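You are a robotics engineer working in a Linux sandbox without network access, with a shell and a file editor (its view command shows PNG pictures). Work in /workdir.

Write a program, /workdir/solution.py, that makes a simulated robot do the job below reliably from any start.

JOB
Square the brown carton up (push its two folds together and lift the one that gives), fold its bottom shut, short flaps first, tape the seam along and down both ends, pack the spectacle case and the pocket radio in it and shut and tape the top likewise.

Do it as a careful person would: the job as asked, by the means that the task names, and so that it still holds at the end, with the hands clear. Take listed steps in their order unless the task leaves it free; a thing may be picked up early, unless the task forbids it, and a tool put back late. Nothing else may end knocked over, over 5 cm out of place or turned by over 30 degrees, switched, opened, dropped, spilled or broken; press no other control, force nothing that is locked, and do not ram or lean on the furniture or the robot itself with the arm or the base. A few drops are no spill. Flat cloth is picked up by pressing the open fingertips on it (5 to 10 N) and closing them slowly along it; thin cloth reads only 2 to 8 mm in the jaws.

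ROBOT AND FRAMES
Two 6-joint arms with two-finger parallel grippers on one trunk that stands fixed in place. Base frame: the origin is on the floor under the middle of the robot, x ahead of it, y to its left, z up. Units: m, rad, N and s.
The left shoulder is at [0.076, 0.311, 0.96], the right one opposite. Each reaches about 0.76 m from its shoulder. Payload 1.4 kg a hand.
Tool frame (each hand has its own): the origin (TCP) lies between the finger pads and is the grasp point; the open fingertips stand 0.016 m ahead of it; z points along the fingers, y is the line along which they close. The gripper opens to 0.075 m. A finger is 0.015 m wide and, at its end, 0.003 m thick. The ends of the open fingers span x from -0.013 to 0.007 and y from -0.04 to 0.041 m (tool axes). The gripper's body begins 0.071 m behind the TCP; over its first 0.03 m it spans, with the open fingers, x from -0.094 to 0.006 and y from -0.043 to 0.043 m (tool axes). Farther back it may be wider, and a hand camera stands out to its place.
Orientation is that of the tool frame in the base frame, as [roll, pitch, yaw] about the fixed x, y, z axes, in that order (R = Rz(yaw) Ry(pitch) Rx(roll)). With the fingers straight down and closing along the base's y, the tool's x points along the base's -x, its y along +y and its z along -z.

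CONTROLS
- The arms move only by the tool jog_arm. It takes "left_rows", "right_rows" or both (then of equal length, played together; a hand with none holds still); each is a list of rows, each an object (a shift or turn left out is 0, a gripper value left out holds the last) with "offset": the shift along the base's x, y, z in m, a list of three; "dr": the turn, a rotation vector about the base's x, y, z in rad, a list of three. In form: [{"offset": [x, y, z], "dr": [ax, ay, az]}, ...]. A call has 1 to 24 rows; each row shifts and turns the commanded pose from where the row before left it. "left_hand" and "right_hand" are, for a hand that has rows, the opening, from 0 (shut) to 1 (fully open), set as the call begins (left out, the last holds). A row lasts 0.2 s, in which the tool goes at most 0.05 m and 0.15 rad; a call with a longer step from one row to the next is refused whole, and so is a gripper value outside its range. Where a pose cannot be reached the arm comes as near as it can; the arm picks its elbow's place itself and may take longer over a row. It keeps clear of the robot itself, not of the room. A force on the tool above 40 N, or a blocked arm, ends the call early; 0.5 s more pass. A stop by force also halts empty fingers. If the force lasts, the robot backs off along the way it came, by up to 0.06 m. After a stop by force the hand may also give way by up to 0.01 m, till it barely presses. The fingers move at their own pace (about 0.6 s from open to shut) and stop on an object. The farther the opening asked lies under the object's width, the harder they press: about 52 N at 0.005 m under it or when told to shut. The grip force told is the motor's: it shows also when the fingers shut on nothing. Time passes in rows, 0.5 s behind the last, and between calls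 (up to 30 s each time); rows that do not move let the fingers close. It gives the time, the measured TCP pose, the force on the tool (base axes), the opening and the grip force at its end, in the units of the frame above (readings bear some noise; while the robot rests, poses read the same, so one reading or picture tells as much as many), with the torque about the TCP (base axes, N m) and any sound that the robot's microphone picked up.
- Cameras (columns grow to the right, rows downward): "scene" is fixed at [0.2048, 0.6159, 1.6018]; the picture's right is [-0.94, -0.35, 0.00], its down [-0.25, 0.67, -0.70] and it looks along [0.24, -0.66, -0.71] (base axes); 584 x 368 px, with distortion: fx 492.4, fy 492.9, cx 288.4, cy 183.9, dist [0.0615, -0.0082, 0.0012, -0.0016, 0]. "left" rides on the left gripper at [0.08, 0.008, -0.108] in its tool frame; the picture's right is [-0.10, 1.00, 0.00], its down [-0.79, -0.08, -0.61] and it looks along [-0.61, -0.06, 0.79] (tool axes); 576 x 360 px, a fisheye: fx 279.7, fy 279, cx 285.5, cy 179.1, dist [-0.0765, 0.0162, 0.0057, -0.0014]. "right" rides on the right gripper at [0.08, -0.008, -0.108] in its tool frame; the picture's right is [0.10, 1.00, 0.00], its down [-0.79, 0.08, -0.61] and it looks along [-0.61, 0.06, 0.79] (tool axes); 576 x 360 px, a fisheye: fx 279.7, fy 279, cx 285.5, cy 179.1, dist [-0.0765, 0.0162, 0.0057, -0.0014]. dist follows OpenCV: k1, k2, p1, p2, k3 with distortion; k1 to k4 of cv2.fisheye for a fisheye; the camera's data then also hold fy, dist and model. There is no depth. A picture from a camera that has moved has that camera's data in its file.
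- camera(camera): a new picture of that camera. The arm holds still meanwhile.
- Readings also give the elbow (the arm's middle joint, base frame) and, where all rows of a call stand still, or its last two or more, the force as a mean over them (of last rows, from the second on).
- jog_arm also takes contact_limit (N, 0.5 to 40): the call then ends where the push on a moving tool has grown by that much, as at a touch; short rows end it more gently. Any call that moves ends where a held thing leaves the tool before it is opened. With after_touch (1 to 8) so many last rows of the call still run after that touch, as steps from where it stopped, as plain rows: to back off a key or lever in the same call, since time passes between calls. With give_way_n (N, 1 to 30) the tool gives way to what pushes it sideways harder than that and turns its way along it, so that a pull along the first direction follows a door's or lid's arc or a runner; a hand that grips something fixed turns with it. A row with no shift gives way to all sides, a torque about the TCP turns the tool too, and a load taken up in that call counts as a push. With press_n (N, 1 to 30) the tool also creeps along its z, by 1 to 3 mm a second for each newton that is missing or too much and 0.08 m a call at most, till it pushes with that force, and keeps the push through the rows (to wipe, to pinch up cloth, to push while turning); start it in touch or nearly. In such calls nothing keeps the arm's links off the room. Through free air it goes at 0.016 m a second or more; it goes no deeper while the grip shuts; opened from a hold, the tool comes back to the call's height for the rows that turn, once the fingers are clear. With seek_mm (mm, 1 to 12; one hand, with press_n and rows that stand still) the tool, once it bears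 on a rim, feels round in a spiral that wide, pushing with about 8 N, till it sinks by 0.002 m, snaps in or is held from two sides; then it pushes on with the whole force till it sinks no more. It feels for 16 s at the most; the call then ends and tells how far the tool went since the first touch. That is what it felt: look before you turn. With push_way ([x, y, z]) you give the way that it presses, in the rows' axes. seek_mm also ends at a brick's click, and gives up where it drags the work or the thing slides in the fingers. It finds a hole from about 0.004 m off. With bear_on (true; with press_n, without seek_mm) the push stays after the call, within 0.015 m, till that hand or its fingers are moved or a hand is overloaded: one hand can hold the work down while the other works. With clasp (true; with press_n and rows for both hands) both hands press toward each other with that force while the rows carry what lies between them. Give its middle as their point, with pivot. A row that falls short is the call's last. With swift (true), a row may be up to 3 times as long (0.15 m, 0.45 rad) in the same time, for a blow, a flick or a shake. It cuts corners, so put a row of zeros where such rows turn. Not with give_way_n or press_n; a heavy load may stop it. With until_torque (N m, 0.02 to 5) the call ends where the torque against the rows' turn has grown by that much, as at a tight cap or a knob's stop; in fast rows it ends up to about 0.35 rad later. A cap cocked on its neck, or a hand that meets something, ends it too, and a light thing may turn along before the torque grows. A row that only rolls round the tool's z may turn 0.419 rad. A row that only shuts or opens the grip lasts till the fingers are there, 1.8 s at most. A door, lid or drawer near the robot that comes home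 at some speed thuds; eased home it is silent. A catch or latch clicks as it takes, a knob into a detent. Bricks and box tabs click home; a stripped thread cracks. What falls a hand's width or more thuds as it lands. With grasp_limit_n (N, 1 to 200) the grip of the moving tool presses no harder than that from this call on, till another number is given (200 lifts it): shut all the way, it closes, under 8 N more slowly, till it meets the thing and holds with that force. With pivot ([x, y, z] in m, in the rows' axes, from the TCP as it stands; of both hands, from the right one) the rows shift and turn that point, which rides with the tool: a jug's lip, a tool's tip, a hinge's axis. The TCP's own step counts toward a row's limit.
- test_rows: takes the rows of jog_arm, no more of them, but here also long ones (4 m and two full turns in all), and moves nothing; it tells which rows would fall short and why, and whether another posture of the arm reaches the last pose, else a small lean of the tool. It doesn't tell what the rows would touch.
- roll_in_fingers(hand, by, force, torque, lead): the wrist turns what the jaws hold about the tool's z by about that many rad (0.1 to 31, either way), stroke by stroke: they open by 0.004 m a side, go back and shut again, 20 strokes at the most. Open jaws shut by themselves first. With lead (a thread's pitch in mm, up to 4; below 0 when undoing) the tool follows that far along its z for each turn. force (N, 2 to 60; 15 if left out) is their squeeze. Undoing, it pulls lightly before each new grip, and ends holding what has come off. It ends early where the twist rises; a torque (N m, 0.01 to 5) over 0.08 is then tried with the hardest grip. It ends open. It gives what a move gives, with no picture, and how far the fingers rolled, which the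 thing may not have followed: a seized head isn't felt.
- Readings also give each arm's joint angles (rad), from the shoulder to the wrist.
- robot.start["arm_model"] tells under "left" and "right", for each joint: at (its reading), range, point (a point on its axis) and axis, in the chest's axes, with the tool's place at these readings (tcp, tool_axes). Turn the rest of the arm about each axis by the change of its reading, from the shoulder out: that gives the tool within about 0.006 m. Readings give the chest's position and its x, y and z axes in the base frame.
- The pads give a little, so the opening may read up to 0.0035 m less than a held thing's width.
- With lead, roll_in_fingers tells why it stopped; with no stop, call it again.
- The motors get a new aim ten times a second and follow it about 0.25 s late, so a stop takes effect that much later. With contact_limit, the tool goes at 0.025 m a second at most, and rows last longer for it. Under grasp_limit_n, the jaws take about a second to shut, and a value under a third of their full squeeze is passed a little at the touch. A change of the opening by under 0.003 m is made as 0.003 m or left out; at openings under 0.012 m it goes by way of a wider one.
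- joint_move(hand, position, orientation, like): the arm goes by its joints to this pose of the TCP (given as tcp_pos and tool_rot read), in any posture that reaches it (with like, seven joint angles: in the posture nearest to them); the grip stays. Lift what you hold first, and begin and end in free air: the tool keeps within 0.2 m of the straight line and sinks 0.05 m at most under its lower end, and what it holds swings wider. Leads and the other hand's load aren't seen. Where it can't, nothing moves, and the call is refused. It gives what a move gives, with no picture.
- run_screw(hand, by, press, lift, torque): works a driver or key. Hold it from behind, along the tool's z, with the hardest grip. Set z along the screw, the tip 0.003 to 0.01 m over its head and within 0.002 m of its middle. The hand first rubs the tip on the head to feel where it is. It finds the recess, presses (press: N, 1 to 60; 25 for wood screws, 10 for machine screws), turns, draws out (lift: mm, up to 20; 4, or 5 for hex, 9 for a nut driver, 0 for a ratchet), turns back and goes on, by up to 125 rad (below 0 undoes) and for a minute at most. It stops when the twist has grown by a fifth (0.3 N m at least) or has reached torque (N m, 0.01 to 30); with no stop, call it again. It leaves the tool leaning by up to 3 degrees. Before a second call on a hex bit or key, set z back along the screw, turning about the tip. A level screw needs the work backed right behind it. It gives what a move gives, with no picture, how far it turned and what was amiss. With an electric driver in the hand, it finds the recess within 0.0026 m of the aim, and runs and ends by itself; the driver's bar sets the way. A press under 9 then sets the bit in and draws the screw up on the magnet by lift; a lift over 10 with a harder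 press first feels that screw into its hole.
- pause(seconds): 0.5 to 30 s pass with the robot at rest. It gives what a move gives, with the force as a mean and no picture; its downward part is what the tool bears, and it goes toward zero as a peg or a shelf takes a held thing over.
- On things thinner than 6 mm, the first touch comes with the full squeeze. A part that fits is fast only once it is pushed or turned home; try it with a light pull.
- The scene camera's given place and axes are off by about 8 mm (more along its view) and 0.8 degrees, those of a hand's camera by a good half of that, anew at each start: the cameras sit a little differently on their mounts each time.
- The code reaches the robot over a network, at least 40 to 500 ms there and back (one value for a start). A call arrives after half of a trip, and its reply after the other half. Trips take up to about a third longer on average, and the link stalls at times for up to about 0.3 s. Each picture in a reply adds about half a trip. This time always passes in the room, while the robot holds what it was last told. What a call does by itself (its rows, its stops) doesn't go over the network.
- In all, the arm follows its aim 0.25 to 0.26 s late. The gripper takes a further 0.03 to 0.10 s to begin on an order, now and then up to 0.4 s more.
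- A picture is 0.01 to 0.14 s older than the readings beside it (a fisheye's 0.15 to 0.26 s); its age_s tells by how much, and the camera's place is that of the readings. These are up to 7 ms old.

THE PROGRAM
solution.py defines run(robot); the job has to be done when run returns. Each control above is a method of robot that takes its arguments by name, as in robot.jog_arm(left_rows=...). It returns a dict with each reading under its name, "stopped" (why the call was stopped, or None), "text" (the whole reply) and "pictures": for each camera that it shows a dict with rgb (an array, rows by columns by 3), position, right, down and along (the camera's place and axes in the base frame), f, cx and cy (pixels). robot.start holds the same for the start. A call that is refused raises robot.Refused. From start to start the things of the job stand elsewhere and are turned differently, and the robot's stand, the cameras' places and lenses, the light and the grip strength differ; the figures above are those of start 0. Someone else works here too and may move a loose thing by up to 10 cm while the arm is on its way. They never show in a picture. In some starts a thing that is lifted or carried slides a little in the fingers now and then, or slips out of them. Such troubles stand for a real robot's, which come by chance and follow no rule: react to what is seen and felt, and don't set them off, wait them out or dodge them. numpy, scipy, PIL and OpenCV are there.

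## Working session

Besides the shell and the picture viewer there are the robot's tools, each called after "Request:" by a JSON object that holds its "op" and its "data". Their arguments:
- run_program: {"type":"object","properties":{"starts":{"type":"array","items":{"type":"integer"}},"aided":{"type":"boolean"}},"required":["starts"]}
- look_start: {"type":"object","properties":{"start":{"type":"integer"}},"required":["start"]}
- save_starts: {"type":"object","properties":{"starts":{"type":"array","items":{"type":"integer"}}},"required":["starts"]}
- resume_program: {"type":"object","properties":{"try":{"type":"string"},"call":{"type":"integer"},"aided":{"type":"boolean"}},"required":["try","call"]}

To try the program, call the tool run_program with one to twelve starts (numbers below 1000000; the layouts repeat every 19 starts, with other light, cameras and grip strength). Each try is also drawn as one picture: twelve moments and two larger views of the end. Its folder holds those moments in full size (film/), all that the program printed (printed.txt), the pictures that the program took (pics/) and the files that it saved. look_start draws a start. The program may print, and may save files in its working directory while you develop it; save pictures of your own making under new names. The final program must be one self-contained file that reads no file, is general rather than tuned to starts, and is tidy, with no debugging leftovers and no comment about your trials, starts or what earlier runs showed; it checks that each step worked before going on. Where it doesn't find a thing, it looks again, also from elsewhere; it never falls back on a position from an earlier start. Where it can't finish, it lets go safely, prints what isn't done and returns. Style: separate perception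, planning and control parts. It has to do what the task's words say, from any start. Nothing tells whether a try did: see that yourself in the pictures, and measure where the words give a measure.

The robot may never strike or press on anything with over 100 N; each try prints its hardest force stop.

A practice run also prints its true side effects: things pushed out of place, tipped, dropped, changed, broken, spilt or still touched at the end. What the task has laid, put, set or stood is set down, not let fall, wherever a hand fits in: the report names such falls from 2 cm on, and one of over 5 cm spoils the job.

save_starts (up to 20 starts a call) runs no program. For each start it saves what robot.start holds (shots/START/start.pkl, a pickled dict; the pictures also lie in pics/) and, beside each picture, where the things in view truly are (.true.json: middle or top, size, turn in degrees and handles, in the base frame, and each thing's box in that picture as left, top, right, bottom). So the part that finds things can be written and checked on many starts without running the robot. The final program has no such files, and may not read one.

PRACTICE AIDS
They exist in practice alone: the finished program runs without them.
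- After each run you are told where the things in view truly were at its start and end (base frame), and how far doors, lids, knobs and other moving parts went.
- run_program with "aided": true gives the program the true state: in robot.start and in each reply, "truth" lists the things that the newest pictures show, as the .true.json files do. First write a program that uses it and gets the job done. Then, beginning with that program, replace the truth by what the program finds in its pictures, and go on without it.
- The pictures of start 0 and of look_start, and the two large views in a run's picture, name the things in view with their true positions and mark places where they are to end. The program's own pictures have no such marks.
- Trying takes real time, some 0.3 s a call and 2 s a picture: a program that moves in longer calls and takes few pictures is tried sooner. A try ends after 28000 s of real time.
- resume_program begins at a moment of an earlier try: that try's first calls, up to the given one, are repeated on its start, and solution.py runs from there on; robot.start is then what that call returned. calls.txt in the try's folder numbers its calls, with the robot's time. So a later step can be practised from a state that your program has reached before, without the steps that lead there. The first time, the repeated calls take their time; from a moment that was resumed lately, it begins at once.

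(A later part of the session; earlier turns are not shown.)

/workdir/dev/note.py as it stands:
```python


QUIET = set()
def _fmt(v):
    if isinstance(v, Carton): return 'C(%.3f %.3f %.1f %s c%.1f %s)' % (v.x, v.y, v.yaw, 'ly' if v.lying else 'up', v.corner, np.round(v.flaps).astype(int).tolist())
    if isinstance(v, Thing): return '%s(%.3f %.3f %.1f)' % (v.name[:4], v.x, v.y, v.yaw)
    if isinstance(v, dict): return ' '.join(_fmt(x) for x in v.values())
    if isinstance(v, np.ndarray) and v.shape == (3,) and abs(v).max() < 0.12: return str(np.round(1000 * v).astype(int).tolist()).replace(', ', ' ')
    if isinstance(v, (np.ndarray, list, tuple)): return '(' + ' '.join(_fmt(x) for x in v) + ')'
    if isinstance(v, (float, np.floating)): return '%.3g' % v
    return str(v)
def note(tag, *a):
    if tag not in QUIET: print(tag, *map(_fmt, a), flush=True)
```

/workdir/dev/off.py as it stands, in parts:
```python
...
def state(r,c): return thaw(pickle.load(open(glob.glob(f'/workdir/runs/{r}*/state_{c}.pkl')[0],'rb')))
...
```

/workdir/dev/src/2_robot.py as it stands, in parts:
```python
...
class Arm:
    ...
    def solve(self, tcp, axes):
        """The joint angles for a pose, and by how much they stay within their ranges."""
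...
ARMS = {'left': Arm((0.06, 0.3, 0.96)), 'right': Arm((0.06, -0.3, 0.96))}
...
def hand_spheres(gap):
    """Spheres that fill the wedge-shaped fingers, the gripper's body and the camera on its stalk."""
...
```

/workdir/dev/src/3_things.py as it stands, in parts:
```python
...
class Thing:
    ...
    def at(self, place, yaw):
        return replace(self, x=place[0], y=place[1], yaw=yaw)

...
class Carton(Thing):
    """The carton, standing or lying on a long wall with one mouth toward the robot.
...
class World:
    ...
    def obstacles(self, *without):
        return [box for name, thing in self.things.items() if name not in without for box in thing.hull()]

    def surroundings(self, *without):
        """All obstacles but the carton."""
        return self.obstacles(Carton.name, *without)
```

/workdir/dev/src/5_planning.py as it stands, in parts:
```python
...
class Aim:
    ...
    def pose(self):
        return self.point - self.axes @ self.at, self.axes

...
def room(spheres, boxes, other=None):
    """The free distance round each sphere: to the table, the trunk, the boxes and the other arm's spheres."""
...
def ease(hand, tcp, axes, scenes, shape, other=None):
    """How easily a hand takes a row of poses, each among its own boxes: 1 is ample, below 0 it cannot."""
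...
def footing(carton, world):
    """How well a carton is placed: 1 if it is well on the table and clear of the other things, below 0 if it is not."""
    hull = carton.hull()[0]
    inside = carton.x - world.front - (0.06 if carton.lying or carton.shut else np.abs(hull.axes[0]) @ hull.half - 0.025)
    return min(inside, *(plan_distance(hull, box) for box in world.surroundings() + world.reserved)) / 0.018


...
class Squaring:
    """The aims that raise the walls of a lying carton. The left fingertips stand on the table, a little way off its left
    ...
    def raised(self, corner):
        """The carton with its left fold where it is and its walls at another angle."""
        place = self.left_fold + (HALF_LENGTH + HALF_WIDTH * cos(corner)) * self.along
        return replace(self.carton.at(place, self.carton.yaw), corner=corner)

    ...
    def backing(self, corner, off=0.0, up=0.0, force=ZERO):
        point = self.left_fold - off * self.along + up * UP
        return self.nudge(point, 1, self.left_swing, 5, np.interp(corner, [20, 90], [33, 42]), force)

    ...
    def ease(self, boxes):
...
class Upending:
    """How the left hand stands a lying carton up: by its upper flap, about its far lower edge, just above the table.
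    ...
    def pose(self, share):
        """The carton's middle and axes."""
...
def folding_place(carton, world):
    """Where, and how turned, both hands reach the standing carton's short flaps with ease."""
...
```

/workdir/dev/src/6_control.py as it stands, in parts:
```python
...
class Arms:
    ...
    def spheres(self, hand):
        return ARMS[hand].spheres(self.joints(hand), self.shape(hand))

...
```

```bash
cd /workdir; cat dev/src/4_perception.py
```

```text
# ======================================================================================================================
# Perception
# ======================================================================================================================
def ramp(value, low, high):
    return np.clip((value - low) / (high - low), 0, 1).astype(np.float32)


class View:
    """A picture, sorted into colours, with its camera. `error` is the shift and turn of the camera from its reading.

    `joints` are those read at the arm that carries the camera, `robot` is spheres round both arms.
    """

    def __init__(self, name, picture, joints, robot, tint):
        self.name, self.lens, self.joints = name, picture, joints
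        self.read_place = np.array(picture['position'], float)
        self.read_axes = frame(np.array(picture['along'], float), np.array(picture['right'], float))
        self.error = np.zeros(6)
        red, green, blue = np.moveaxis(np.log(cv2.GaussianBlur(np.float32(picture['rgb']), (0, 0), 0.7) + 4), -1, 0)
        features = np.stack([red - blue, (red + blue) / 2 - green, green], -1)
        self.tint = self.table_tint(features) if tint is None else tint
        warmth, redness, light = np.moveaxis(features - self.tint, -1, 0)
        is_red, smooth = ramp(redness, 0.1, 0.35), cv2.GaussianBlur(warmth, (0, 0), 1.5)
        brown, blue = ramp(warmth, 0.3, 0.7) * (1 - is_red), ramp(warmth, -0.15, -0.55)
        table = ramp(np.abs(smooth), 0.15, 0.09) * ramp(light, -0.9, -0.6) * (1 - is_red)
        grey = np.clip(1 - table - brown - blue - is_red, 0, 1)
        paper = ramp(smooth, 0.08, 0.16) * ramp(warmth, 0.65, 0.5) * ramp(light, -0.25, 0.05)
        self.colours = {'red': is_red, 'blue': blue, 'brown': brown, 'table': table, 'worktop': table + brown,
                        'warmth': np.float32(warmth), 'paper': paper, 'black': (grey + table) * ramp(light, -0.45, -1.3),
                        'bright': np.maximum(ramp(warmth, 0.5, 1.0), is_red), 'dark': grey * ramp(light, -0.1, -0.4)}
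        rows, columns = np.indices(red.shape)
        within = np.hypot(columns - picture['cx'], rows - picture['cy']) < (278 if name in HANDS else np.inf)
        self.colours['seen'] = cv2.erode(np.float32(within), np.ones((5, 5)), borderValue=0)
        self.colours['clear'] = self.colours['seen'] * (1 - self.shadow_of(robot) * np.float32(grey > 0.4))

    def shadow_of(self, spheres):
        """Where in the picture the spheres may be, given a wide margin."""
        mask = np.zeros(self.lens['rgb'].shape[:2], np.float32)
        rays, radii = spheres[:, :3] - self.read_place, 1.35 * spheres[:, 3] + 0.01
        ahead = (norm(rays) > radii + 0.04) & (unit(rays) @ self.read_axes[:, 2] > 0.35)
        sizes = 1.15 * self.lens['f'] * radii / norm(rays)
        for (column, row), size in zip(self.project(spheres[ahead, :3]), sizes[ahead]):
            cv2.circle(mask, (int(column), int(row)), int(size), 1, -1)
        return mask

    def table_tint(self, features):
        """The features of the table top: of the cooler part of what is seen in front of the robot."""
        x, y = np.meshgrid(np.linspace(0.36, 0.7, 40), np.linspace(-0.7, 0.3, 90))
        seen = sample(features, self.project(np.stack([x, y, 0 * x + TABLE], -1))).reshape(-1, 3)
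        seen = seen[(seen[:, 2] > np.log(50)) & (seen[:, 0] > -0.5)]
        return np.median(seen[seen[:, 0] < np.percentile(seen[:, 0], 8) + 0.08], 0)

    @property
    def place(self):
        return self.read_place + self.error[:3]

    def project(self, points, error=None):
        error = self.error if error is None else error
        ray = (points - self.read_place - error[:3]) @ (turned(error[3:]) @ self.read_axes)
        k, off = self.lens['dist'], norm(ray[..., :2]) + 1e-9
        if self.lens['model'] == 'fisheye':
            angle = np.arctan2(off, ray[..., 2])
            flat = ray[..., :2] * (angle * np.polyval([*k[3::-1], 1], angle ** 2) / off)[..., None]
        else:
            flat = ray[..., :2] / np.maximum(ray[..., 2:], 0.01)
            square = (flat ** 2).sum(-1, keepdims=True)
            decentring = np.array([k[3], k[2]])
            flat = flat * (np.polyval([k[4], k[1], k[0], 1], square) + 2 * (flat @ decentring)[..., None])
            flat = flat + square * decentring
        return flat * [self.lens['f'], self.lens['fy']] + [self.lens['cx'], self.lens['cy']]

    def shade(self, colour, pixels):
        return sample(self.colours[colour], pixels)

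    def hits(self, points, boxes, share=np.inf):
        """Whether the rays toward the points meet a box, within that share of the way to the points."""
        hit = np.zeros(points.shape[:-1], bool)
        for box in boxes:
            start, way = (self.place - box.centre) @ box.axes, (points - self.place) @ box.axes + 1e-12
            a, b = (box.half - start) / way, (-box.half - start) / way
            enter, leave = np.minimum(a, b).max(-1), np.maximum(a, b).min(-1)
            hit |= (enter < leave) & (leave > 0) & (enter < share)
        return hit


def sample(image, pixels):
    pixels = np.asarray(pixels, np.float32)
    flat = np.zeros((-(-pixels.size // 2048) * 1024, 2), np.float32)
    flat[:pixels.size // 2] = pixels.reshape(-1, 2)
    if not len(flat):
        return np.zeros(pixels.shape[:-1] + image.shape[2:])
    values = cv2.remap(image, flat.reshape(-1, 1024, 2), None, cv2.INTER_LINEAR).reshape(len(flat), -1)
    return values[:pixels.size // 2].reshape(pixels.shape[:-1] + image.shape[2:])


def core_of(thing):
    """The boxes that give the thing's shape when they are padded by its rounding."""
    return [Box(box.centre, box.axes, box.half - thing.rounding) for box in thing.parts()]


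def edge_marks(boxes):
    """Points along the boxes' edges, as the number of the box, the place in it (-1 to 1) and the edge's axis."""
    marks = []
    for number, box in enumerate(boxes):
        for axis in range(3):
            count = int(box.half[axis] / 0.004)
            for a, b in ((-1, -1), (-1, 1), (1, -1), (1, 1)):
                marks += [(number, *np.roll([(2 * i + 1) / count - 1, a, b], axis), axis) for i in range(count)]
    marks = np.array(marks)
    return marks[:, 0].astype(int), marks[:, 1:4], marks[:, 4].astype(int)


def mark_points(boxes, numbers, places):
    centres, axes, halves = (np.array(part)[numbers] for part in zip(*boxes))
    return centres + np.einsum('nij,nj->ni', axes, halves * places)


Match = namedtuple('Match', 'marks normals pixels sought')


def match_outline(view, thing, marks, screens, reach):
    """Seeks the thing's outline within `reach` pixels of where the model puts it; the boxes `screens` may hide it."""
    boxes, (numbers, places, edges) = core_of(thing), marks
    points = mark_points(boxes, numbers, places)
    ways = np.array([box.axes for box in boxes])[numbers, :, edges]
    aside = unit(np.cross(ways, points - view.place)) * norm(points - view.place)[:, None] / view.lens['f']
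    aside *= np.where(view.hits(points + 0.3 * aside, boxes), -1, 1)[:, None]
    hit = view.hits(points + np.array([0.3, 2.5, 6, -2.0])[:, None, None] * aside, boxes)
    core, points = view.project(points), points + thing.rounding * unit(aside)
    pixels = view.project(points)
    chosen = np.flatnonzero(~hit[:3].any(0) & hit[3] & (view.shade('seen', pixels) > 0.5))
    chosen = chosen[~view.hits(points[chosen] + 3 * aside[chosen], screens, 0.98)]
    points, pixels, aside = points[chosen], pixels[chosen], aside[chosen]
    normals = unit(view.project(points + 0.001 * ways[chosen]) - pixels) @ np.array([[0, 1.0], [-1, 0]])
    normals *= np.sign(((view.project(points + aside) - pixels) * normals).sum(-1))[:, None]
    steps = np.arange(-reach - 3, reach + 4)
    profile = view.shade(thing.colour, pixels[:, None] + steps[:, None] * normals[:, None])
    windows = np.lib.stride_tricks.sliding_window_view(profile, 7, axis=1)
    fall = windows @ np.array([1, 1, 1, 0, -1, -1, -1]) / 3
    best = np.argmax(fall - 0.25 * np.abs(steps[3:-3]) / reach, axis=1)
    window, fall = windows[np.arange(len(best)), best], fall[np.arange(len(best)), best]
    drops = np.maximum(-np.diff(window), 0) + 1e-6
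    offset = best - reach + drops @ np.arange(-2.5, 3) / drops.sum(-1)
    found = pixels + offset[:, None] * normals
    beyond = found + 4 * normals
    clear = view.shade('clear', beyond) > 0.5
    good = (fall > 0.45) & clear
    return Match(chosen[good], normals[good], (found - pixels + core[chosen])[good], clear.sum())


def mount_shift(hand, views):
    """How far the hand's camera sits off its nominal place, in the tool frame, told by where it sees the open tips."""
    place, axes = camera_mount(hand)
    view, dark = views[0], np.min([view.colours['dark'] for view in views], 0)
    wedge = np.array([(0.002, 0.001, 0.016), (0.002, 0.003, 0.016), (-0.012, 0.004, 0.016), (0.004, 0.001, -0.01),
                      (-0.036, 0.001, -0.01), (-0.036, 0.01, -0.01), (0.004, 0.01, -0.01)])

    def pixels(points, shift=ZERO):
        return view.project(view.place + (points - place - shift) @ axes @ view.read_axes.T)

    slopes, offsets = [np.eye(3) / 0.004], [ZERO]
    for side in (-1, 1):
        finger = (wedge + [0, OPEN / 2, 0]) * [1, side, 1]
        left, top = np.round(pixels(finger[0])).astype(int) - [16, 10]
        outline = cv2.convexHull(np.round((pixels(finger) - [left, top]) * 16).astype(np.int32))
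        pattern = cv2.fillConvexPoly(np.zeros((36, 33), np.uint8), outline, 255, cv2.LINE_AA, 4).astype(np.float32)
        likeness = cv2.matchTemplate(dark[top - 24:top + 60, left - 26:left + 59], pattern, cv2.TM_CCOEFF_NORMED)
        _, best, _, found = cv2.minMaxLoc(likeness)
        if 0.8 < best < 0.995:
            slopes.append(np.array([pixels(finger[0], step) - pixels(finger[0]) for step in np.eye(3) / 1e3]).T * 1e3)
            offsets.append(np.subtract(found, [26, 24]))
    return np.linalg.lstsq(np.vstack(slopes), np.concatenate(offsets), rcond=None)[0]


def likeness(views, probes, poses):
    """For rows of x, y and yaw: how well the probes show their colours, from -0.5 to 1, summed over the views."""
    total = 0
    for points, colour in probes:
        world = points @ np.swapaxes(yawed(poses[:, 2]), 1, 2) + (poses * [1, 1, 0])[:, None]
        for view in views:
            pixels = view.project(world)
            total = total + (1.5 * view.shade(colour, pixels) - 0.5 * view.shade('clear', pixels)).sum(-1)
    return total / sum(len(points) for points, _ in probes)


def search(views, thing, spread):
    """Where about the views show the thing, given the spread of its x, y and yaw; and how well they show it there."""
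    probes, start = thing.probes(), np.array([thing.x, thing.y, thing.yaw])
    poses = start + np.array(spread) * np.random.default_rng(0).uniform(-1, 1, (int(300 + 2e4 * spread[0]), 3))
    poses[0] = start
    scores = likeness(views, probes, poses)
    tops = [maximise(lambda p: likeness(views, probes, p), poses[k], [0.02, 0.02, 12], 48, 6)
            for k in np.argsort(-scores)[:3]]
    score, pose = max(tops, key=lambda top: top[0])
    return (thing.at(pose, pose[2]), score) if score > 1.04 * scores[0] + 0.02 else (thing, scores[0])


def align(view, things):
    """Turns a camera that is not calibrated yet until it roughly sees the things where they are."""
    start = view.error.copy()

    def score(turn):
        view.error = start + np.r_[ZERO, turn]
        return sum(likeness([view], probes, pose)[0] for probes, pose in placed_probes) - 5 * turn @ turn

    placed_probes = [(thing.probes(), np.array([[thing.x, thing.y, thing.yaw]])) for thing in things]
    score(maximise(lambda turns: np.array([score(turn) for turn in turns]), ZERO, [0.035] * 3, 40, 5)[1])


def table_edge(views, start, inward, aside):
    """Where the table's colour begins on the way inward from a point, seen on a strip that reaches aside from there."""
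    way = start + TABLE * UP + np.arange(0, 0.5, 0.004)[:, None] * inward
    points = way[:, None] + np.linspace(0, 1, 40)[:, None] * aside
    cover = sum(view.shade('worktop', view.project(points)).mean(1) for view in views)
    return way[4 + np.argmax(np.convolve(cover, [1, 1, 1, 1, 0, -1, -1, -1, -1], 'valid'))]


def taped_spots(views, carton):
    """For spots along a shut carton's seam: whether they are in view, and whether tape lies on both flaps there."""
    own = lattice(np.linspace(-0.098, 0.098, 11), (-0.058, 0.058, -0.007, 0.007), RIM)
    points, seen, taped = (carton.centre + own @ carton.axes.T).reshape(-1, 4, 3), False, False
    for view in views:
        pixels = view.project(points)
        warmth = view.shade('warmth', pixels)
        open_view = ((view.shade('brown', pixels) > 0.3) & (view.shade('clear', pixels) > 0.5)).all(1)
        open_view &= unit(view.place - points[:, 0])[:, 2] > 0.3
        seen, taped = seen | open_view, taped | open_view & (warmth[:, 2:].min(1) - warmth[:, :2].mean(1) > 0.2)
    return seen, taped


class Sighting(namedtuple('Sighting', 'thing agreement doubt lesson')):
    """A fitted thing, the share of its outline that the pictures bear out, and how uncertain its place is."""

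    @property
    def worth(self):
        return self.agreement * (self.doubt < (0.013 if self.agreement > 0.75 else 0.009))


class Calibration:
    """What the pictures have told of the errors of the readings.

    The state holds, for each arm, the offsets of its six joints and a shift, then the scene camera's shift and turn.
    """
    ARM_SPREAD = [0.01, 0.02, 0.025, 0.05, 0.03, 0.04, 0.004, 0.004, 0.004]
    SPREAD = np.array(2 * ARM_SPREAD + [0.01] * 3 + [0.012] * 3)
    WOBBLE = np.array([0.002] * 3 + [0.007] * 3)

    def __init__(self):
        self.state, self.covariance = np.zeros(24), np.diag(self.SPREAD ** 2)
        self.mount = {hand: ZERO for hand in HANDS}

    def offsets(self, hand):
        return np.split(self.state[9 * HANDS.index(hand):][:9], [6])

    def camera_errors(self, view, states):
        if view.name not in HANDS:
            return states[:, 18:]
        arm, own = ARMS[view.name], states[:, 9 * HANDS.index(view.name):]
        (tcp, axes), (true_tcp, true_axes) = arm.pose(view.joints), arm.pose(view.joints + own[:, :6])
        place = true_tcp + own[:, 6:9] + true_axes @ ((view.read_place - tcp) @ axes + self.mount[view.name])
        return np.hstack([place - view.read_place, turn_between(axes, true_axes)])

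    def correct(self, view):
        view.error = self.camera_errors(view, self.state[None])[0]
        return view

    def fit(self, views, things, screens, reaches=(10, 7, 5, 3, 3)):
        """Fits things and cameras to the outlines together. Gives the sightings."""
        spreads = [self.WOBBLE * (1 if view.name in HANDS else 0.1) for view in views] + [t.leeway for t in things]
        ends = np.cumsum([24] + [len(spread) for spread in spreads])
        slots = [slice(a, b) for a, b in zip(ends, ends[1:])]
        prior = np.diag(np.r_[np.zeros(24), np.concatenate(spreads) ** -2.0])
        prior[:24, :24] = np.linalg.inv(self.covariance)
        marks = [edge_marks(core_of(thing)) for thing in things]
        x = np.zeros(ends[-1])
        for view, slot in zip(views, slots):
            x[slot] = view.error - self.camera_errors(view, self.state[None])[0]
        for reach in reaches:
            fitted = [thing.varied(x[slot]) for thing, slot in zip(things, slots[len(views):])]
            slopes, misses, sizes, owners, sought = self.linearise(views, fitted, marks, screens, slots, x, reach)
            step = 0 * x
            for _ in range(4):
                weights = 1 / (1 + ((misses + slopes @ step) / (reach / 3)) ** 2) / sizes ** 2
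                information = slopes.T @ (slopes * weights[:, None]) + prior
                step = -np.linalg.solve(information, slopes.T @ (weights * misses) + prior @ x)
            x, misses = x + step, misses + slopes @ step
        covariance = np.linalg.inv(information)
        lesson, sightings = (self.state + x[:24], covariance[:24, :24]), []
        for number, (thing, slot) in enumerate(zip(things, slots[len(views):])):
            agreement = np.sum((owners == number) & (np.abs(misses) < 1.5 + 0.3 * sizes)) / (sought[number] + 4)
            doubt = np.sqrt(np.trace(covariance[slot, slot][:2, :2]))
            sightings.append(Sighting(thing.varied(x[slot]), agreement, doubt, lesson))
        return sightings

    def learn(self, sighting):
        """Keeps what a sighting tells of the errors, if the model and the pictures agree well."""
        if sighting.agreement > 0.7:
            self.state, covariance = sighting.lesson
            self.covariance = 0.97 * covariance + 0.03 * np.diag(self.SPREAD ** 2) / 4

    def linearise(self, views, things, marks, screens, slots, x, reach):
        """For all outline points that are found: the slopes of their misses, the misses, their scatter and owners."""
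        rows, sought = [], np.zeros(len(things))
        shapes = [[core_of(thing.varied(step * 1e-3)) for step in np.diag(thing.leeway)] for thing in things]
        for view, view_slot in zip(views, slots):
            errors = self.camera_errors(view, self.state + x[:24] + np.vstack([np.zeros(24), 1e-5 * np.eye(24)]))
            view.error = errors[0] + x[view_slot]
            for number, (thing, (numbers, places, _), slot) in enumerate(zip(things, marks, slots[len(views):])):
                others = screens + [box for other in things if other is not thing for box in other.hull()]
                match = match_outline(view, thing, marks[number], others, reach)
                sought[number] += match.sought

                def miss(boxes, error=0):
                    points = mark_points(boxes, numbers[match.marks], places[match.marks])
                    return ((view.project(points, view.error + error) - match.pixels) * match.normals).sum(-1)

                core = core_of(thing)
                here, slopes = miss(core), np.zeros((len(match.marks), len(x)))
                slopes[:, view_slot] = np.array([miss(core, step) - here for step in 1e-5 * np.eye(6)]).T / 1e-5
                slopes[:, :24] = slopes[:, view_slot] @ (errors[1:] - errors[0]).T / 1e-5
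                slopes[:, slot] = np.array([miss(boxes) - here for boxes in shapes[number]]).T * 1e3 / thing.leeway
                size = 2 * np.hypot(0.6, 0.001 * view.lens['f'] / norm(thing.centre - view.place))
                rows.append((slopes, here, 0 * here + size, 0 * here + number))
        return *(np.concatenate(part) for part in zip(*rows)), sought
```

```bash
cd /workdir; python - <<'EOF'
from PIL import Image
import glob
fs=sorted(glob.glob('runs/085_start26/pics/*.png'))[:6]; print(fs)
W=Image.new('RGB',(1752,736))
for i,f in enumerate(fs): W.paste(Image.open(f),(584*(i%3),368*(i//3)))
W.save('/tmp/a.png')
EOF
grep survey runs/085_start26/detail.txt | cut -c1-300
```

```text
['runs/085_start26/pics/000_left.png', 'runs/085_start26/pics/000_right.png', 'runs/085_start26/pics/000_scene.png', 'runs/085_start26/pics/005_left.png', 'runs/085_start26/pics/006_right.png', 'runs/085_start26/pics/007_scene.png']
survey (0.979 0.519 0.691 0.95) C(0.472 -0.256 -89.1 ly c1.4 [0, 0, 1, 1]) tape(0.653 -0.645 127.4) pock(0.519 0.088 -53.6) spec(0.586 0.139 -50.8) tray(0.553 0.114 -50.8) leaf(0.683 -0.274 -85.4) 0.298 0.446
```

View /tmp/a.png

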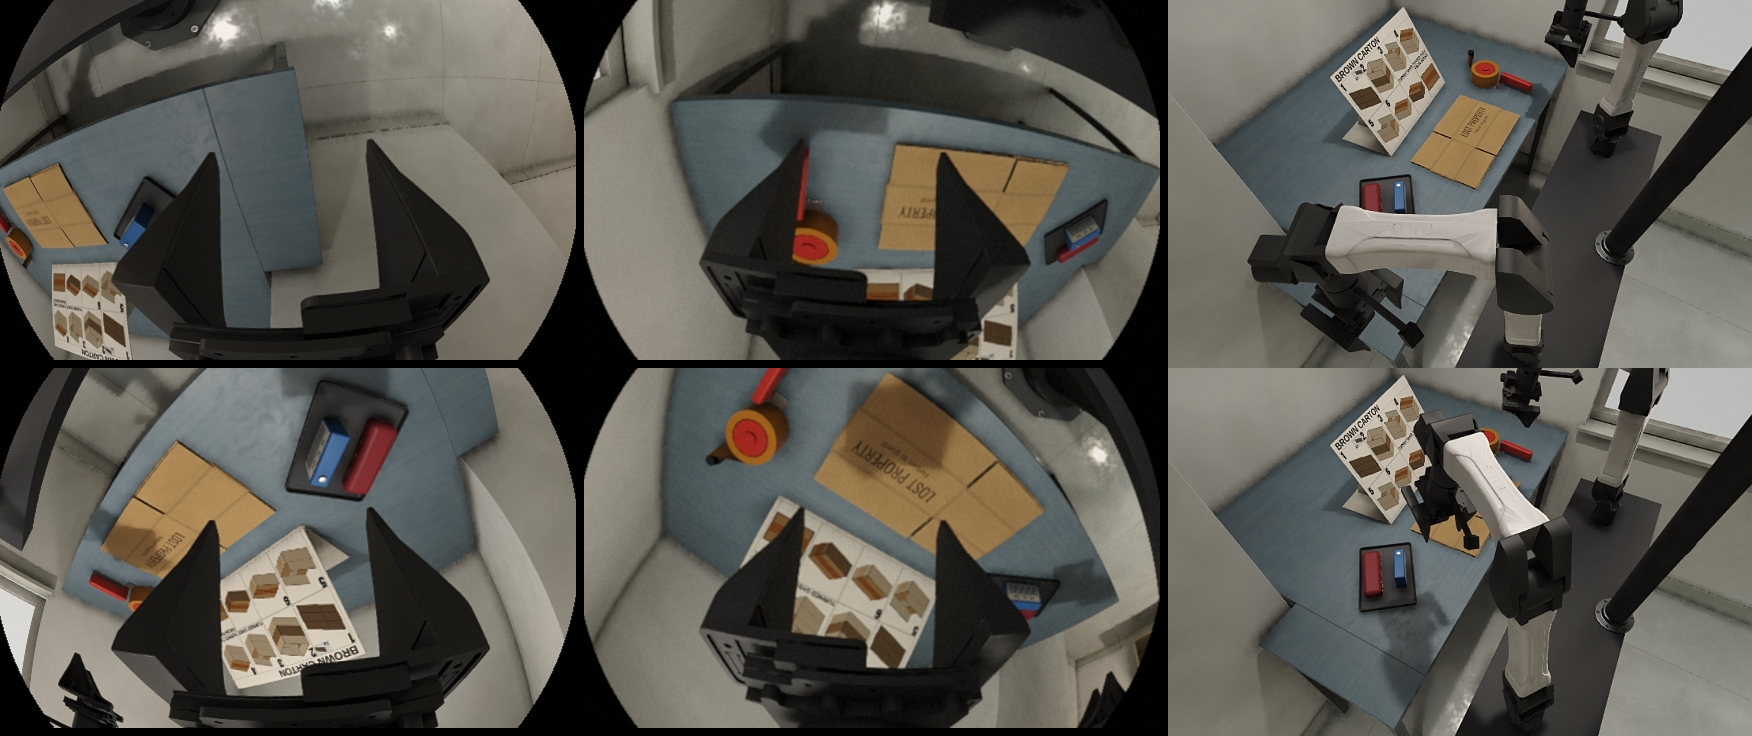

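```bash
cd /workdir; ls shots | tr '\n' ' '; grep -h '^survey' runs/0[78]*/detail.txt | cut -c1-36 | tr '\n' ' '; sed -n '/^def maximise/,/^def /p' dev/src/1_geometry.py; sed -n '/^class Squaring/,/^def pinching/p' dev/src/5_planning.py; for s in 27 29; do sed -n '/STEP squaring/,/STEP standing/p' runs/085_start$s/detail.txt | grep -v attitude | cut -c1-160; done
```

```text
0 1 10 11 12 13 14 15 16 17 18 2 3 4 5 6 7 8 9 survey (0.996 0.882 0.904 0.946) C(0 survey (0.984 0.855 0.637 0.936) C(0 survey (0.985 0.842 0.745 0.972) C(0 survey (0.994 0.625 0.59 0.972) C(0. survey (0.983 0.831 0.898 0.897) C(0 survey (0.971 0.764 0.926 0.8) C(0.5 survey (0.986 0.861 0.926 0.882) C(0 survey (0.992 0.851 0.915 0.867) C(0 survey (0.994 0.835 0.86 0.81) C(0.4 survey (0.974 0.769 0.929 0.8) C(0.5 survey (0.992 0.854 0.927 0.867) C(0 survey (0.996 0.882 0.904 0.946) C(0 survey (0.984 0.853 0.637 0.936) C(0 survey (0.985 0.842 0.745 0.972) C(0 survey (0.984 0.835 0.898 0.903) C(0 survey (0.995 0.889 0.904 0.96) C(0. survey (0.984 0.84 0.902 0.911) C(0. survey (0.973 0.768 0.929 0.806) C(0 survey (0.992 0.855 0.927 0.867) C(0 survey (0.996 0.885 0.91 0.959) C(0. survey (0.984 0.834 0.898 0.903) C(0 survey (0.975 0.781 0.926 0.806) C(0 survey (0.992 0.853 0.927 0.867) C(0 survey (0.987 0.809 0.931 0.908) C(0 survey (0.987 0.839 0.743 0.968) C(0 survey (0.971 0.76 0.923 0.822) C(0. survey (0.987 0.892 0.608 0.963) C(0 survey (0.988 0.848 0.933 0.891) C(0 survey (0.992 0.912 0.94 0.913) C(0. survey (0.996 0.925 0.948 0.974) C(0 survey (0.975 0.886 0.806 0.948) C(0 survey (0.986 0.87 0.841 0.943) C(0. survey (0.994 0.842 0.648 0.893) C(0 survey (0.975 0.832 0.926 0.958) C(0 survey (0.993 0.882 0.754 0.913) C(0 survey (0.979 0.519 0.691 0.95) C(0. survey (0.992 0.953 0.623 0.934) C(0 survey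 (0.988 0.864 0.719 0.982) C(0 survey (0.994 0.902 0.701 0.919) C(0 survey (0.99 0.876 0.793 0.958) C(0. survey (0.988 0.795 0.656 0.966) C(0 def maximise(score, start, spread, count=64, rounds=8):
    """Cross-entropy search; score takes rows of parameters. Gives the best score and its parameters."""
    rng = np.random.default_rng(0)
    mean, spread = np.array(start, float), np.array(spread, float)
    best = (-np.inf, mean)
    for _ in range(rounds):
        trials = mean + spread * rng.normal(size=(count, len(mean)))
        trials[0] = best[1]
        scores = score(trials)
        elite = np.argsort(-scores)[:count // 8]
        best = (scores[elite[0]], trials[elite[0]])
        mean, spread = trials[elite].mean(0), 0.7 * trials[elite].std(0) + 0.3 * spread
    return best


class Squaring:
    """The aims that raise the walls of a lying carton. The left fingertips stand on the table, a little way off its left
    fold; the right ones push it up to them and drive its other fold.
    """
    TIP_CORNERS = lattice((-0.013, 0.007), (-0.003, 0.003), 0.016)
    PRISING_ATTITUDES = ((30, 28, 15), (50, 25, 10), (65, 22, 0))

    def __init__(self, carton, prising_attitude=PRISING_ATTITUDES[0]):
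        self.carton, self.along, self.prising_attitude = carton, carton.along, np.array(prising_attitude)
        self.left_fold = carton.place + TABLE * UP - (HALF_LENGTH + HALF_WIDTH * cos(carton.corner) + 0.013) * self.along
        for self.left_swing in (10, -8, -18):
            if ARMS['left'].solve(*self.backing(0).pose())[1] > 0.4:
                break
        for self.right_swing in (0, 10, 20, 30):
            if ARMS['right'].solve(*self.ramping(12, 0.042).pose())[1] > 0.25:
                break

    def right_fold(self, corner):
        return self.left_fold + 2 * (HALF_LENGTH + HALF_WIDTH * cos(corner)) * self.along + 2 * HALF_WIDTH * sin(corner) * UP

    def raised(self, corner):
        """The carton with its left fold where it is and its walls at another angle."""
        place = self.left_fold + (HALF_LENGTH + HALF_WIDTH * cos(corner)) * self.along
        return replace(self.carton.at(place, self.carton.yaw), corner=corner)

    def nudge(self, point, side, swing, tilt, lean, force):
        """The tips' lowest corner is at the point's height and their leading corner over it."""
        axes = tool(self.carton.yaw + 90 - side * swing, tilt) @ about(0, np.radians(side * lean))
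        corners = self.TIP_CORNERS @ axes.T
        leading = corners[np.argmax(corners @ (side * self.along + 0.3 * UP))]
        return Aim(point - [leading[0], leading[1], corners[:, 2].min()] + axes @ TIP, axes, force)

    def backing(self, corner, off=0.0, up=0.0, force=ZERO):
        point = self.left_fold - off * self.along + up * UP
        return self.nudge(point, 1, self.left_swing, 5, np.interp(corner, [20, 90], [33, 42]), force)

    def prising(self, corner, off=0.0, up=0.002, force=ZERO):
        """The tips' corner on the right fold, low enough for a push toward the left fold to lift it."""
        share = np.clip((corner - 15) / 30, 0, 1)
        point = self.right_fold(corner) + off * self.along + (up - 0.005 * min(1, corner / 10)) * UP
        return self.nudge(point, -1, *((1 - share) * self.prising_attitude + share * np.array([0, 32, 42])), force)

    def ramping(self, corner, off=0.0, up=0.0, force=ZERO):
        """The sloping back of the shut fingers under the raised right fold."""
        lean, back = np.interp(corner, [12, 95, 125], [28, 0, -5]), heading(self.carton.yaw - self.right_swing)
        axes = frame(-UP * cos(lean) - back * sin(lean) + (0.3 + self.right_swing / 150) * self.carton.across, back)
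        point = self.right_fold(corner) + (off + 0.002) * self.along + (2 * CARD + up) * UP
        return Aim(point, axes, force, np.array([-0.031, 0, -0.001]))

    def ease(self, boxes):
        stations = {'left': [self.backing(0, 0.008), self.backing(90)],
                    'right': [self.prising(0, 0.034), self.prising(14, 0.035), self.ramping(12, 0.04), self.ramping(50),
                              self.ramping(90), self.ramping(135)]}
        worst = np.inf
        for hand, aims in stations.items():
            q, margin = ARMS[hand].solve(*poses_of(aims))
            spheres = ARMS[hand].spheres(q, hand_spheres(0))
            free = box_distance(spheres[..., :3], boxes + [TRUNK]) - spheres[..., 3]
            worst = min(worst, margin.min() / 0.25, free.min() / 0.015)
        return min(worst, 1) + (self.left_swing - self.right_swing) / 300


def squaring_place(world):
    """The nearest place at which the flat carton can be squared with ease."""
    carton, boxes = world.carton, world.surroundings()
    standing = folding_place(Carton(0, 0, 0, lying=False), world)

    def rate(there):
        squaring, way = Squaring(there), norm(there.place - carton.place) + 0.003 * abs(there.yaw - carton.yaw)
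        upending = Upending(squaring.raised(90), standing).ease(np.array([Upending.PINCH]), boxes, 3)[0]
        return min(squaring.ease(boxes), footing(there, world), upending + 0.2) - 0.8 * way

    return best_place(carton, rate, [min(carton.x, 0.48), carton.y, -90], [0.025, 0.03, 8], 0.3)


def pinching(centre, axes, wall, angle, slant, side, reach):
STEP squaring the carton up
#6 t=6 squaring the carton up
place folding_place 0.998 (0.42 -0.13 -80.1) -23.9
place squaring_place 0.393 (0.49 -0.124 -83.5) -1.15
  #12 look ok 0.96/5.2 C(0.478 -0.056 -92.5 ly c2.4 [0, 1, 2, 0]) ERR 2 4 z0.742 y0.5 t0 c=2 b:0/-0/0/0 t:0/-/0/0
  #24 look ok 0.95/5.3 C(0.498 -0.131 -87.1 ly c2.3 [0, 1, 2, 0]) ERR 3 2 z0.742 y-0.1 t0 c=2 b:0/-/0/0 t:0/-/0/0
place folding_place 0.998 (0.42 -0.13 -80.1) -23.9
place squaring_place 0.838 (0.524 -0.181 -96.4) 0.474
  #30 look ok 0.95/5.3 C(0.498 -0.131 -86.7 ly c2.0 [0, 1, 2, 0]) ERR 3 2 z0.742 y0.3 t0 c=2 b:0/-/0/0 t:0/-/0/0
  #41 look ok 0.91/5.2 C(0.536 -0.189 -102.7 ly c2.1 [0, 1, 3, 0]) ERR 3 1 z0.742 y0.3 t0 c=2 b:0/-/0/0 t:0/-/0/0
place folding_place 0.998 (0.42 -0.13 -80.1) -23.9
place squaring_place 0.882 (0.521 -0.192 -97.2) -0.802
  #47 look ok 0.87/5.3 C(0.536 -0.189 -102.7 ly c2.0 [0, 1, 3, 0]) ERR 3 1 z0.742 y0.3 t0 c=2 b:0/-/0/0 t:0/-/0/0
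  #57 look ok 0.94/5.2 C(0.532 -0.192 -102.8 ly c2.2 [0, 1, 3, 0]) ERR 2 1 z0.742 y0.2 t0 c=2 b:0/-/0/0 t:0/-/0/0
#58 TROUBLE ['square_up', 'open_up', 'prise', 'approach', 'go', 'travel']
  #64 look ok 0.93/5.0 C(0.532 -0.192 -102.9 ly c2.2 [0, 1, 3, 0]) ERR 2 2 z0.741 y-0.0 t0 c=2 b:0/-0/0/0 t:0/-0/0/0
place folding_place 0.998 (0.42 -0.13 -80.1) -23.9
place squaring_place 0.883 (0.518 -0.19 -97.9) -0.737
  #70 look ok 0.87/5.1 C(0.533 -0.190 -102.7 ly c2.0 [0, 1, 3, 0]) ERR 3 3 z0.741 y0.2 t0 c=2 b:0/-0/0/0 t:0/-0/0/0
  #80 look ok 0.97/5.0 C(0.527 -0.190 -101.2 ly c2.2 [0, 1, 3, 0]) ERR 2 2 z0.742 y-0.2 t0 c=2 b:0/-/0/0 t:0/-/0/0
place folding_place 0.998 (0.42 -0.13 -80.1) -23.9
place squaring_place 0.893 (0.521 -0.186 -97.9) -0.383
  #87 look ok 0.95/5.0 C(0.528 -0.192 -101.1 ly c1.9 [0, 1, 3, 0]) ERR 3 1 z0.742 y-0.1 t0 c=2 b:0/-/0/0 t:0/-/0/0
  #96 look ok 0.93/5.0 C(0.530 -0.187 -97.8 ly c1.8 [0, 1, 3, 0]) ERR 4 0 z0.742 y0.2 t0 c=2 b:0/-/0/0 t:0/-/0/0
place folding_place 0.998 (0.42 -0.13 -80.1) -23.9
place squaring_place 0.901 (0.525 -0.185 -97.2) 0.587
  #103 look ok 0.95/4.9 C(0.528 -0.184 -98.4 ly c2.5 [0, 0, 3, 0]) ERR 2 4 z0.741 y-0.3 t0 c=2 b:0/-0/0/0 t:0/-0/0/0
  #116 look ok 0.90/4.9,0.90/4.9,0.90/4.9 C(0.529 -0.167 -99.0 ly c8.7 [0, 1, 3, 0]) ERR 1 4 z0.750 y-0.1 t0 c=9 b:0/-0/0/0 t:-0/-0/-/0
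  #122 look ok 0.85/5.1 C(0.529 -0.165 -98.7 ly c8.8 [0, 0, 3, 0]) ERR 1 6 z0.750 y0.1 t0 c=9 b:0/-0/0/0 t:-0/-0/-/0
  #138 look ok 0.90/4.7,0.90/4.7,0.56/5.2,0.51/5.1 C(0.549 -0.059 -101.1 ly c88.5 [0, 1, 2, 0]) ERR 2 3 z0.814 y0.5 t0 c=89 b:0/-0/0/0 t:-0/-0/0/0
STEP standing it bottom up
STEP squaring the carton up
#6 t=6 squaring the carton up
place folding_place 0.998 (0.42 -0.13 -80.1) -21.5
place squaring_place 0.747 (0.421 -0.205 -113) 0.399
  #12 look ok 0.91/5.1 C(0.400 -0.201 -107.4 ly c2.4 [0, 0, 2, 0]) ERR 9 -2 z0.742 y0.6 t0 c=2 b:0/-0/0/0 t:0/-/0/0
  #22 look ok 0.89/5.1 C(0.439 -0.214 -114.1 ly c2.4 [0, 0, 2, 0]) ERR 8 -1 z0.742 y-0.1 t0 c=2 b:0/-/0/0 t:0/-/0/0
place folding_place 0.998 (0.42 -0.13 -80.1) -21.5
place squaring_place 0.619 (0.466 -0.198 -99.1) -0.383
  #28 look ok 0.91/5.1 C(0.439 -0.215 -114.3 ly c3.0 [0, 0, 2, 0]) ERR 8 -2 z0.741 y-0.2 t0 c=2 b:0/0/0/0 t:0/-0/0/0
  #40 look ok 0.94/5.0 C(0.481 -0.196 -96.1 ly c2.7 [0, 0, 2, 0]) ERR 9 -1 z0.741 y0.2 t0 c=2 b:0/0/0/0 t:0/-0/0/-0
place folding_place 0.998 (0.42 -0.13 -80.1) -21.5
place squaring_place 0.806 (0.483 -0.188 -104) -0.608
  #46 look ok 0.96/5.1 C(0.481 -0.195 -96.2 ly c2.7 [0, 0, 2, 0]) ERR 9 -1 z0.742 y-0.2 t0 c=2 b:0/-/0/0 t:0/-/0/-0
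  #55 look ok 0.94/5.0 C(0.495 -0.193 -111.3 ly c2.5 [0, 0, 3, 0]) ERR 9 0 z0.742 y-0.3 t0 c=2 b:0/-/0/0 t:0/-/0/-0
#56 TROUBLE ['square_up', 'open_up', 'prise', 'approach', 'go', 'travel']
  #62 look ok 0.97/4.9 C(0.495 -0.193 -111.3 ly c2.4 [0, 0, 3, 0]) ERR 9 0 z0.741 y0.0 t0 c=2 b:0/0/0/0 t:0/-0/0/-0
place folding_place 0.998 (0.42 -0.13 -80.1) -21.5
place squaring_place 0.786 (0.487 -0.193 -103) -1.4
  #69 look ok 0.94/4.9 C(0.495 -0.195 -111.2 ly c2.2 [0, 0, 2, 0]) ERR 9 -1 z0.741 y0.1 t0 c=2 b:0/0/0/0 t:0/-0/0/-0
  #78 look ok 0.93/4.9 C(0.496 -0.189 -103.4 ly c2.5 [0, 0, 2, 0]) ERR 9 -1 z0.742 y-0.4 t0 c=2 b:0/-/0/0 t:0/-/0/-0
place folding_place 0.998 (0.42 -0.13 -80.1) -21.5
place squaring_place 0.816 (0.483 -0.185 -104) 0.347
  #85 look ok 0.91/4.9 C(0.496 -0.187 -103.4 ly c2.5 [0, 0, 3, 0]) ERR 9 0 z0.742 y-0.4 t0 c=2 b:0/-/0/0 t:0/-/0/-0
  #95 look ok 0.94/4.8 C(0.495 -0.187 -108.3 ly c2.4 [0, 0, 2, 0]) ERR 9 -0 z0.742 y-0.3 t0 c=2 b:0/-/0/0 t:0/-/0/-0
place folding_place 0.998 (0.42 -0.13 -80.1) -21.5
place squaring_place 0.815 (0.486 -0.187 -104) -0.61
  #101 look ok 0.90/4.8 C(0.496 -0.187 -108.2 ly c2.4 [0, 0, 2, 0]) ERR 10 0 z0.742 y-0.2 t0 c=2 b:0/-/0/0 t:0/-/0/-0
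  #110 look ok 0.93/4.8 C(0.494 -0.185 -105.8 ly c2.5 [0, 0, 2, 0]) ERR 9 0 z0.742 y0.2 t0 c=2 b:0/-/0/0 t:0/-/0/-0
  #116 look ok 0.93/4.7 C(0.494 -0.182 -105.9 ly c2.4 [0, 0, 2, 0]) ERR 9 4 z0.741 y0.1 t0 c=2 b:0/0/0/0 t:0/-0/0/-0
  #129 look ok 0.90/4.7,0.90/4.7,0.90/4.7 C(0.504 -0.165 -106.7 ly c8.4 [0, 0, 2, 0]) ERR 8 3 z0.750 y-0.1 t0 c=9 b:0/-0/0/0 t:0/-0/0/-
#129 TROUBLE ['square_up', 'erect', 'approach', 'go', 'travel']
  #136 look ok 0.91/4.7 C(0.503 -0.165 -106.7 ly c8.6 [0, 0, 3, 0]) ERR 8 3 z0.750 y-0.1 t0 c=9 b:0/-0/0/0 t:0/-0/-/-0
#136 TROUBLE ['square_up', 'erect', 'approach', 'go', 'travel']
```

```bash
cd /workdir; sed -n '/^def pinching/,/^class Creasing/p' dev/src/5_planning.py; cat > /tmp/t.py <<'EOF'
exec(open('dev/off.py').read())
QUIET|={'place'}
for r,there in (('085_start27',(0.532,-0.192,-102.8)),('085_start29',(0.495,-0.193,-111.3))):
    w=state(r,6)['job']['world']; print(r,_fmt(w.things),w.front)
    boxes=w.surroundings(); c=w.carton; standing=folding_place(Carton(0,0,0,lying=False),w)
    t=c.at(there,there[2]); s=Squaring(t); a=s.backing(0,0,0.04); q,m=ARMS['left'].solve(*a.pose()); print('margin',m,'room',room(ARMS['left'].spheres(q,hand_spheres(0)),w.obstacles()).min(), s.left_swing)
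    for yaw in (-80,-90,-100,-110):
      print('yaw',yaw)
      for x in (0.42,0.45,0.48,0.51):
        print('  x',x,end=' ')
        for y in (-0.26,-0.22,-0.18,-0.14):
            t=c.at((x,y),yaw); s=Squaring(t)
            print('| %4.1f %4.1f %4.1f'%(s.ease(boxes),min(footing(t,w),1),Upending(s.raised(90),standing).ease(np.array([Upending.PINCH]),boxes,3)[0]),end=' ')
        print()
EOF
python /tmp/t.py
```

```text
def pinching(centre, axes, wall, angle, slant, side, reach):
    """The TCP and the tool's axes for fingers astride a long flap of a carton with that middle and those axes.

    The fingers slant to the right in the flap's plane; they are `side` along the flap and `reach` from its hinge.
    """
    out = OUTWARD[wall][1]
    flap = about(0, np.radians(out * angle))
    point = np.stack(np.broadcast_arrays(side, out * CARD / 2, reach), -1)
    own = [0, out * HALF_WIDTH, HALF_HEIGHT] + np.einsum('...ij,...j->...i', flap, point)
    return centre + own @ axes.T, axes @ flap @ about(1, np.radians(180 - slant))


class Upending:
    """How the left hand stands a lying carton up: by its upper flap, about its far lower edge, just above the table.

    A pinch is given by the fingers' slant in the flap's plane, their place along the flap and the flap's first bend.
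    """
    GAP, BACK, REACH, PINCH = 0.044, 0.055, 0.053, (56, -0.01, 17)

    def __init__(self, carton, target, pinch=None):
        self.carton, self.target, self.pinch = carton, target, pinch

    def pose(self, share):
        """The carton's middle and axes."""
        carton, target = self.carton, self.target
        start, end = carton.place + carton.depth * carton.across, target.place - SIDE * target.across
        moved = np.interp(share, [0.1, 0.75], [0, 1])
        edge = start + moved * (end - start) + (TABLE + np.interp(share, [0, 0.1, 0.8, 1], [0, 0.018, 0.018, 0])) * UP
        axes = yawed(carton.toward(target, moved).yaw) @ about(0, np.radians(np.interp(share, [0.03, 0.9], [90, 0])))
        return edge + axes @ [0, SIDE, carton.depth], axes

    def tool_pose(self, share, back, pinch):
        """The TCP and the tool's axes for rows of pinches; the bend also makes up for the carton's sag on the way.

        Before the pinch, at a share below 0, the open fingers are on either side of the unbent flap.
        """
        slant, side, bend = np.moveaxis(np.clip(pinch, (0, -0.05, 0), (75, 0.05, 18)), -1, 0)
        bend = bend * np.interp(share, [0, 0.3], [1, 0]) + np.interp(share, [0, 0.3, 0.85, 1], [0, 6, 8, 0])
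        bent, straighter = (pinching(*self.pose(share), FAR, -angle, slant, side - back / 2, self.REACH + back)
                            for angle in (bend, 0.3 * bend))
        return (straighter if share < 0 else bent)[0], bent[1]

    def aim(self, share, back=0.0, force=ZERO):
        return Aim(*self.tool_pose(share, back, self.pinch), force, ZERO)

    def astride(self, back):
        return self.aim(-1, back)

    def ease(self, pinches, boxes, count=None):
        """How easy each of the pinches is, over the whole way or its first stations."""
        stations = ((-1, self.BACK), (0, 0), (0.3, 0), (0.6, 0), (0.85, 0), (1, 0), (1, 0.06))[:count]
        parts = [part for number, part in enumerate(self.carton.own_parts()) if number not in (3 * FAR, 3 * FAR + 1)]
        scenes = [boxes + placed(parts, *self.pose(share)) for share, _ in stations]
        tcp, axes = (np.stack(part, 1) for part in zip(*(self.tool_pose(*at, pinches) for at in stations)))
        return overall(np.minimum(ease('left', tcp, axes, scenes, hand_spheres(self.GAP)), 1))

    def choose_pinch(self, boxes):
        score, self.pinch = maximise(lambda pinches: self.ease(pinches, boxes) - np.abs(pinches) @ [0, 4, 0.01],
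                                     self.PINCH, (10, 0.015, 5), 40, 5)
        note('upending', score, self.pinch * [1, 1000, 1])
        return self


def upending_place(carton, world, target):
    """Where the lying carton can be stood up from; it stays unless that is hardly possible there."""
    def rate(there):
        easy = Upending(there, target).ease(np.array([Upending.PINCH]), world.surroundings())[0]
        return min(easy, footing(there, world) + 0.5, 0.6) - 1.5 * there.apart(carton)

    return best_place(carton, rate, [0.47, min(carton.y, -0.08), -82], [0.025, 0.04, 6], 0.35)


class Creasing:
085_start27 C(0.477 -0.057 -92.5 ly c1.8 [0, 1, 2, 0]) tape(0.446 -0.487 -14.8) pock(0.558 0.221 -20.2) spec(0.581 0.301 -14.6) tray(0.569 0.261 -14.6) leaf(0.743 -0.135 -89.3) 0.298
margin -0.1856279868224786 room 0.038378286564399025 -18
yaw -80
  x 0.42 | -0.9 -0.2 -0.8 | -0.4  1.0 -0.8 |  0.9  1.0 -0.8 |  0.7  1.0 -0.8 
  x 0.45 | -1.0 -0.5 -0.3 |  0.1  1.0 -0.3 |  0.9  1.0 -0.3 |  0.5  1.0 -0.3 
  x 0.48 | -1.0 -0.8  0.5 | -0.3  1.0  0.5 | -0.0  1.0  0.5 |  0.4  1.0  0.5 
  x 0.51 | -2.2 -1.1  1.0 | -1.9  1.0  1.0 | -0.7  1.0  0.9 | -0.6  1.0  0.6 
yaw -90
  x 0.42 | -0.9 -1.1 -0.6 | -0.5  1.0 -0.6 |  1.0  1.0 -0.6 |  1.0  1.0 -0.6 
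  x 0.45 | -0.8 -1.1  0.1 | -0.2  1.0  0.1 |  1.0  1.0  0.1 |  1.0  1.0  0.1 
  x 0.48 | -1.0 -1.1  1.0 | -0.0  1.0  0.8 |  1.0  1.0  0.5 |  1.0  1.0  0.2 
  x 0.51 | -0.7 -1.1  1.1 | -0.6  1.0  0.9 |  0.6  1.0  0.6 |  1.0  1.0  0.4 
yaw -100
  x 0.42 | -0.9  0.4  0.2 | -0.3  0.9  0.2 |  1.0  1.0  0.1 |  1.0  1.0 -0.2 
  x 0.45 | -0.9 -1.3  0.8 | -0.4  0.2  0.5 |  0.9  1.0  0.3 |  1.0  1.0  0.0 
  x 0.48 | -0.9 -1.7  0.9 | -0.1  0.5  0.7 |  0.9  1.0  0.5 |  0.9  1.0  0.3 
  x 0.51 | -1.1 -1.4  1.1 |  0.2  0.8  0.9 |  0.9  1.0  0.7 |  0.9  1.0  0.5 
yaw -110
  x 0.42 |  0.4  0.2  0.7 |  0.9  1.0  0.5 |  0.9  1.0  0.3 |  0.9  1.0  0.2 
  x 0.45 | -0.8  0.3  0.9 |  0.2  1.0  0.7 |  0.8  1.0  0.6 |  0.9  1.0  0.5 
  x 0.48 | -1.4 -1.3  1.1 | -0.8 -0.5  0.9 | -0.4  1.0  0.8 |  0.0  1.0  0.8 
  x 0.51 | -2.6 -2.2  1.1 | -2.0 -0.0  1.1 | -1.5  1.0  1.1 | -1.2  1.0  1.1 
085_start29 C(0.397 -0.201 -107.6 ly c2.2 [0, 0, 2, 0]) tape(0.418 -0.545 22.4) pock(0.427 0.195 24.2) spec(0.463 0.121 27.5) tray(0.445 0.158 27.5) leaf(0.720 -0.132 -96.6) 0.254
margin -0.3436544815862075 room 0.04847215644470415 -18
yaw -80
  x 0.42 | -0.9 -1.0 -0.8 | -0.9  1.0 -0.8 | -0.3  1.0 -0.8 | -1.1 -0.5 -0.8 
  x 0.45 | -2.2 -1.3 -0.3 | -1.9  0.9 -0.3 | -0.5  1.0 -0.3 | -1.2 -0.2 -0.3 
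  x 0.48 | -2.2 -1.6  0.5 | -2.2  0.6  0.5 | -1.0  1.0  0.5 | -1.1  0.1  0.5 
  x 0.51 | -2.0 -1.9  1.0 | -2.0  0.3  1.0 | -1.2  1.0  0.9 | -0.7  0.4  0.6 
yaw -90
  x 0.42 |  0.6 -1.9 -0.6 | -0.1  0.2 -0.6 | -0.6  1.0 -0.6 | -1.1 -0.6 -0.6 
  x 0.45 | -0.6 -2.0  0.1 | -0.3  0.2  0.1 | -0.4  1.0  0.1 | -1.0 -0.6  0.1 
  x 0.48 | -2.2 -2.0  1.0 | -1.6  0.2  0.8 | -0.2  1.0  0.5 | -0.7 -0.6  0.2 
  x 0.51 | -2.2 -2.0  1.1 | -2.1  0.2  0.9 | -0.7  1.0  0.6 | -0.4 -0.6  0.4 
yaw -100
  x 0.42 |  0.9 -2.1  0.2 |  1.0 -0.1  0.2 |  0.0  1.0  0.1 | -0.8 -1.1 -0.2 
  x 0.45 |  0.9 -2.8  0.8 |  0.9 -0.7  0.5 | -0.1  0.8  0.3 | -0.5 -1.4  0.0 
  x 0.48 | -0.7 -2.7  0.9 | -0.0 -0.5  0.7 | -0.0  0.6  0.5 | -0.5 -1.4  0.3 
  x 0.51 | -1.9 -2.4  1.1 | -1.4 -0.2  0.9 | -0.0  1.0  0.7 |  0.1 -0.6  0.5 
yaw -110
  x 0.42 |  0.7 -1.9  0.7 |  0.9  0.1  0.5 |  0.2  0.2  0.3 | -0.4 -1.9  0.2 
  x 0.45 | -0.4 -2.6  0.9 |  0.3 -0.6  0.7 |  0.8  0.2  0.6 | -0.1 -1.8  0.5 
  x 0.48 | -1.4 -3.3  1.1 | -0.8 -1.2  0.9 | -0.4  0.9  0.8 |  0.0 -1.0  0.8 
  x 0.51 | -2.6 -3.0  1.1 | -2.0 -0.9  1.1 | -1.5  1.0  1.1 | -1.2 -0.3  1.1 
```

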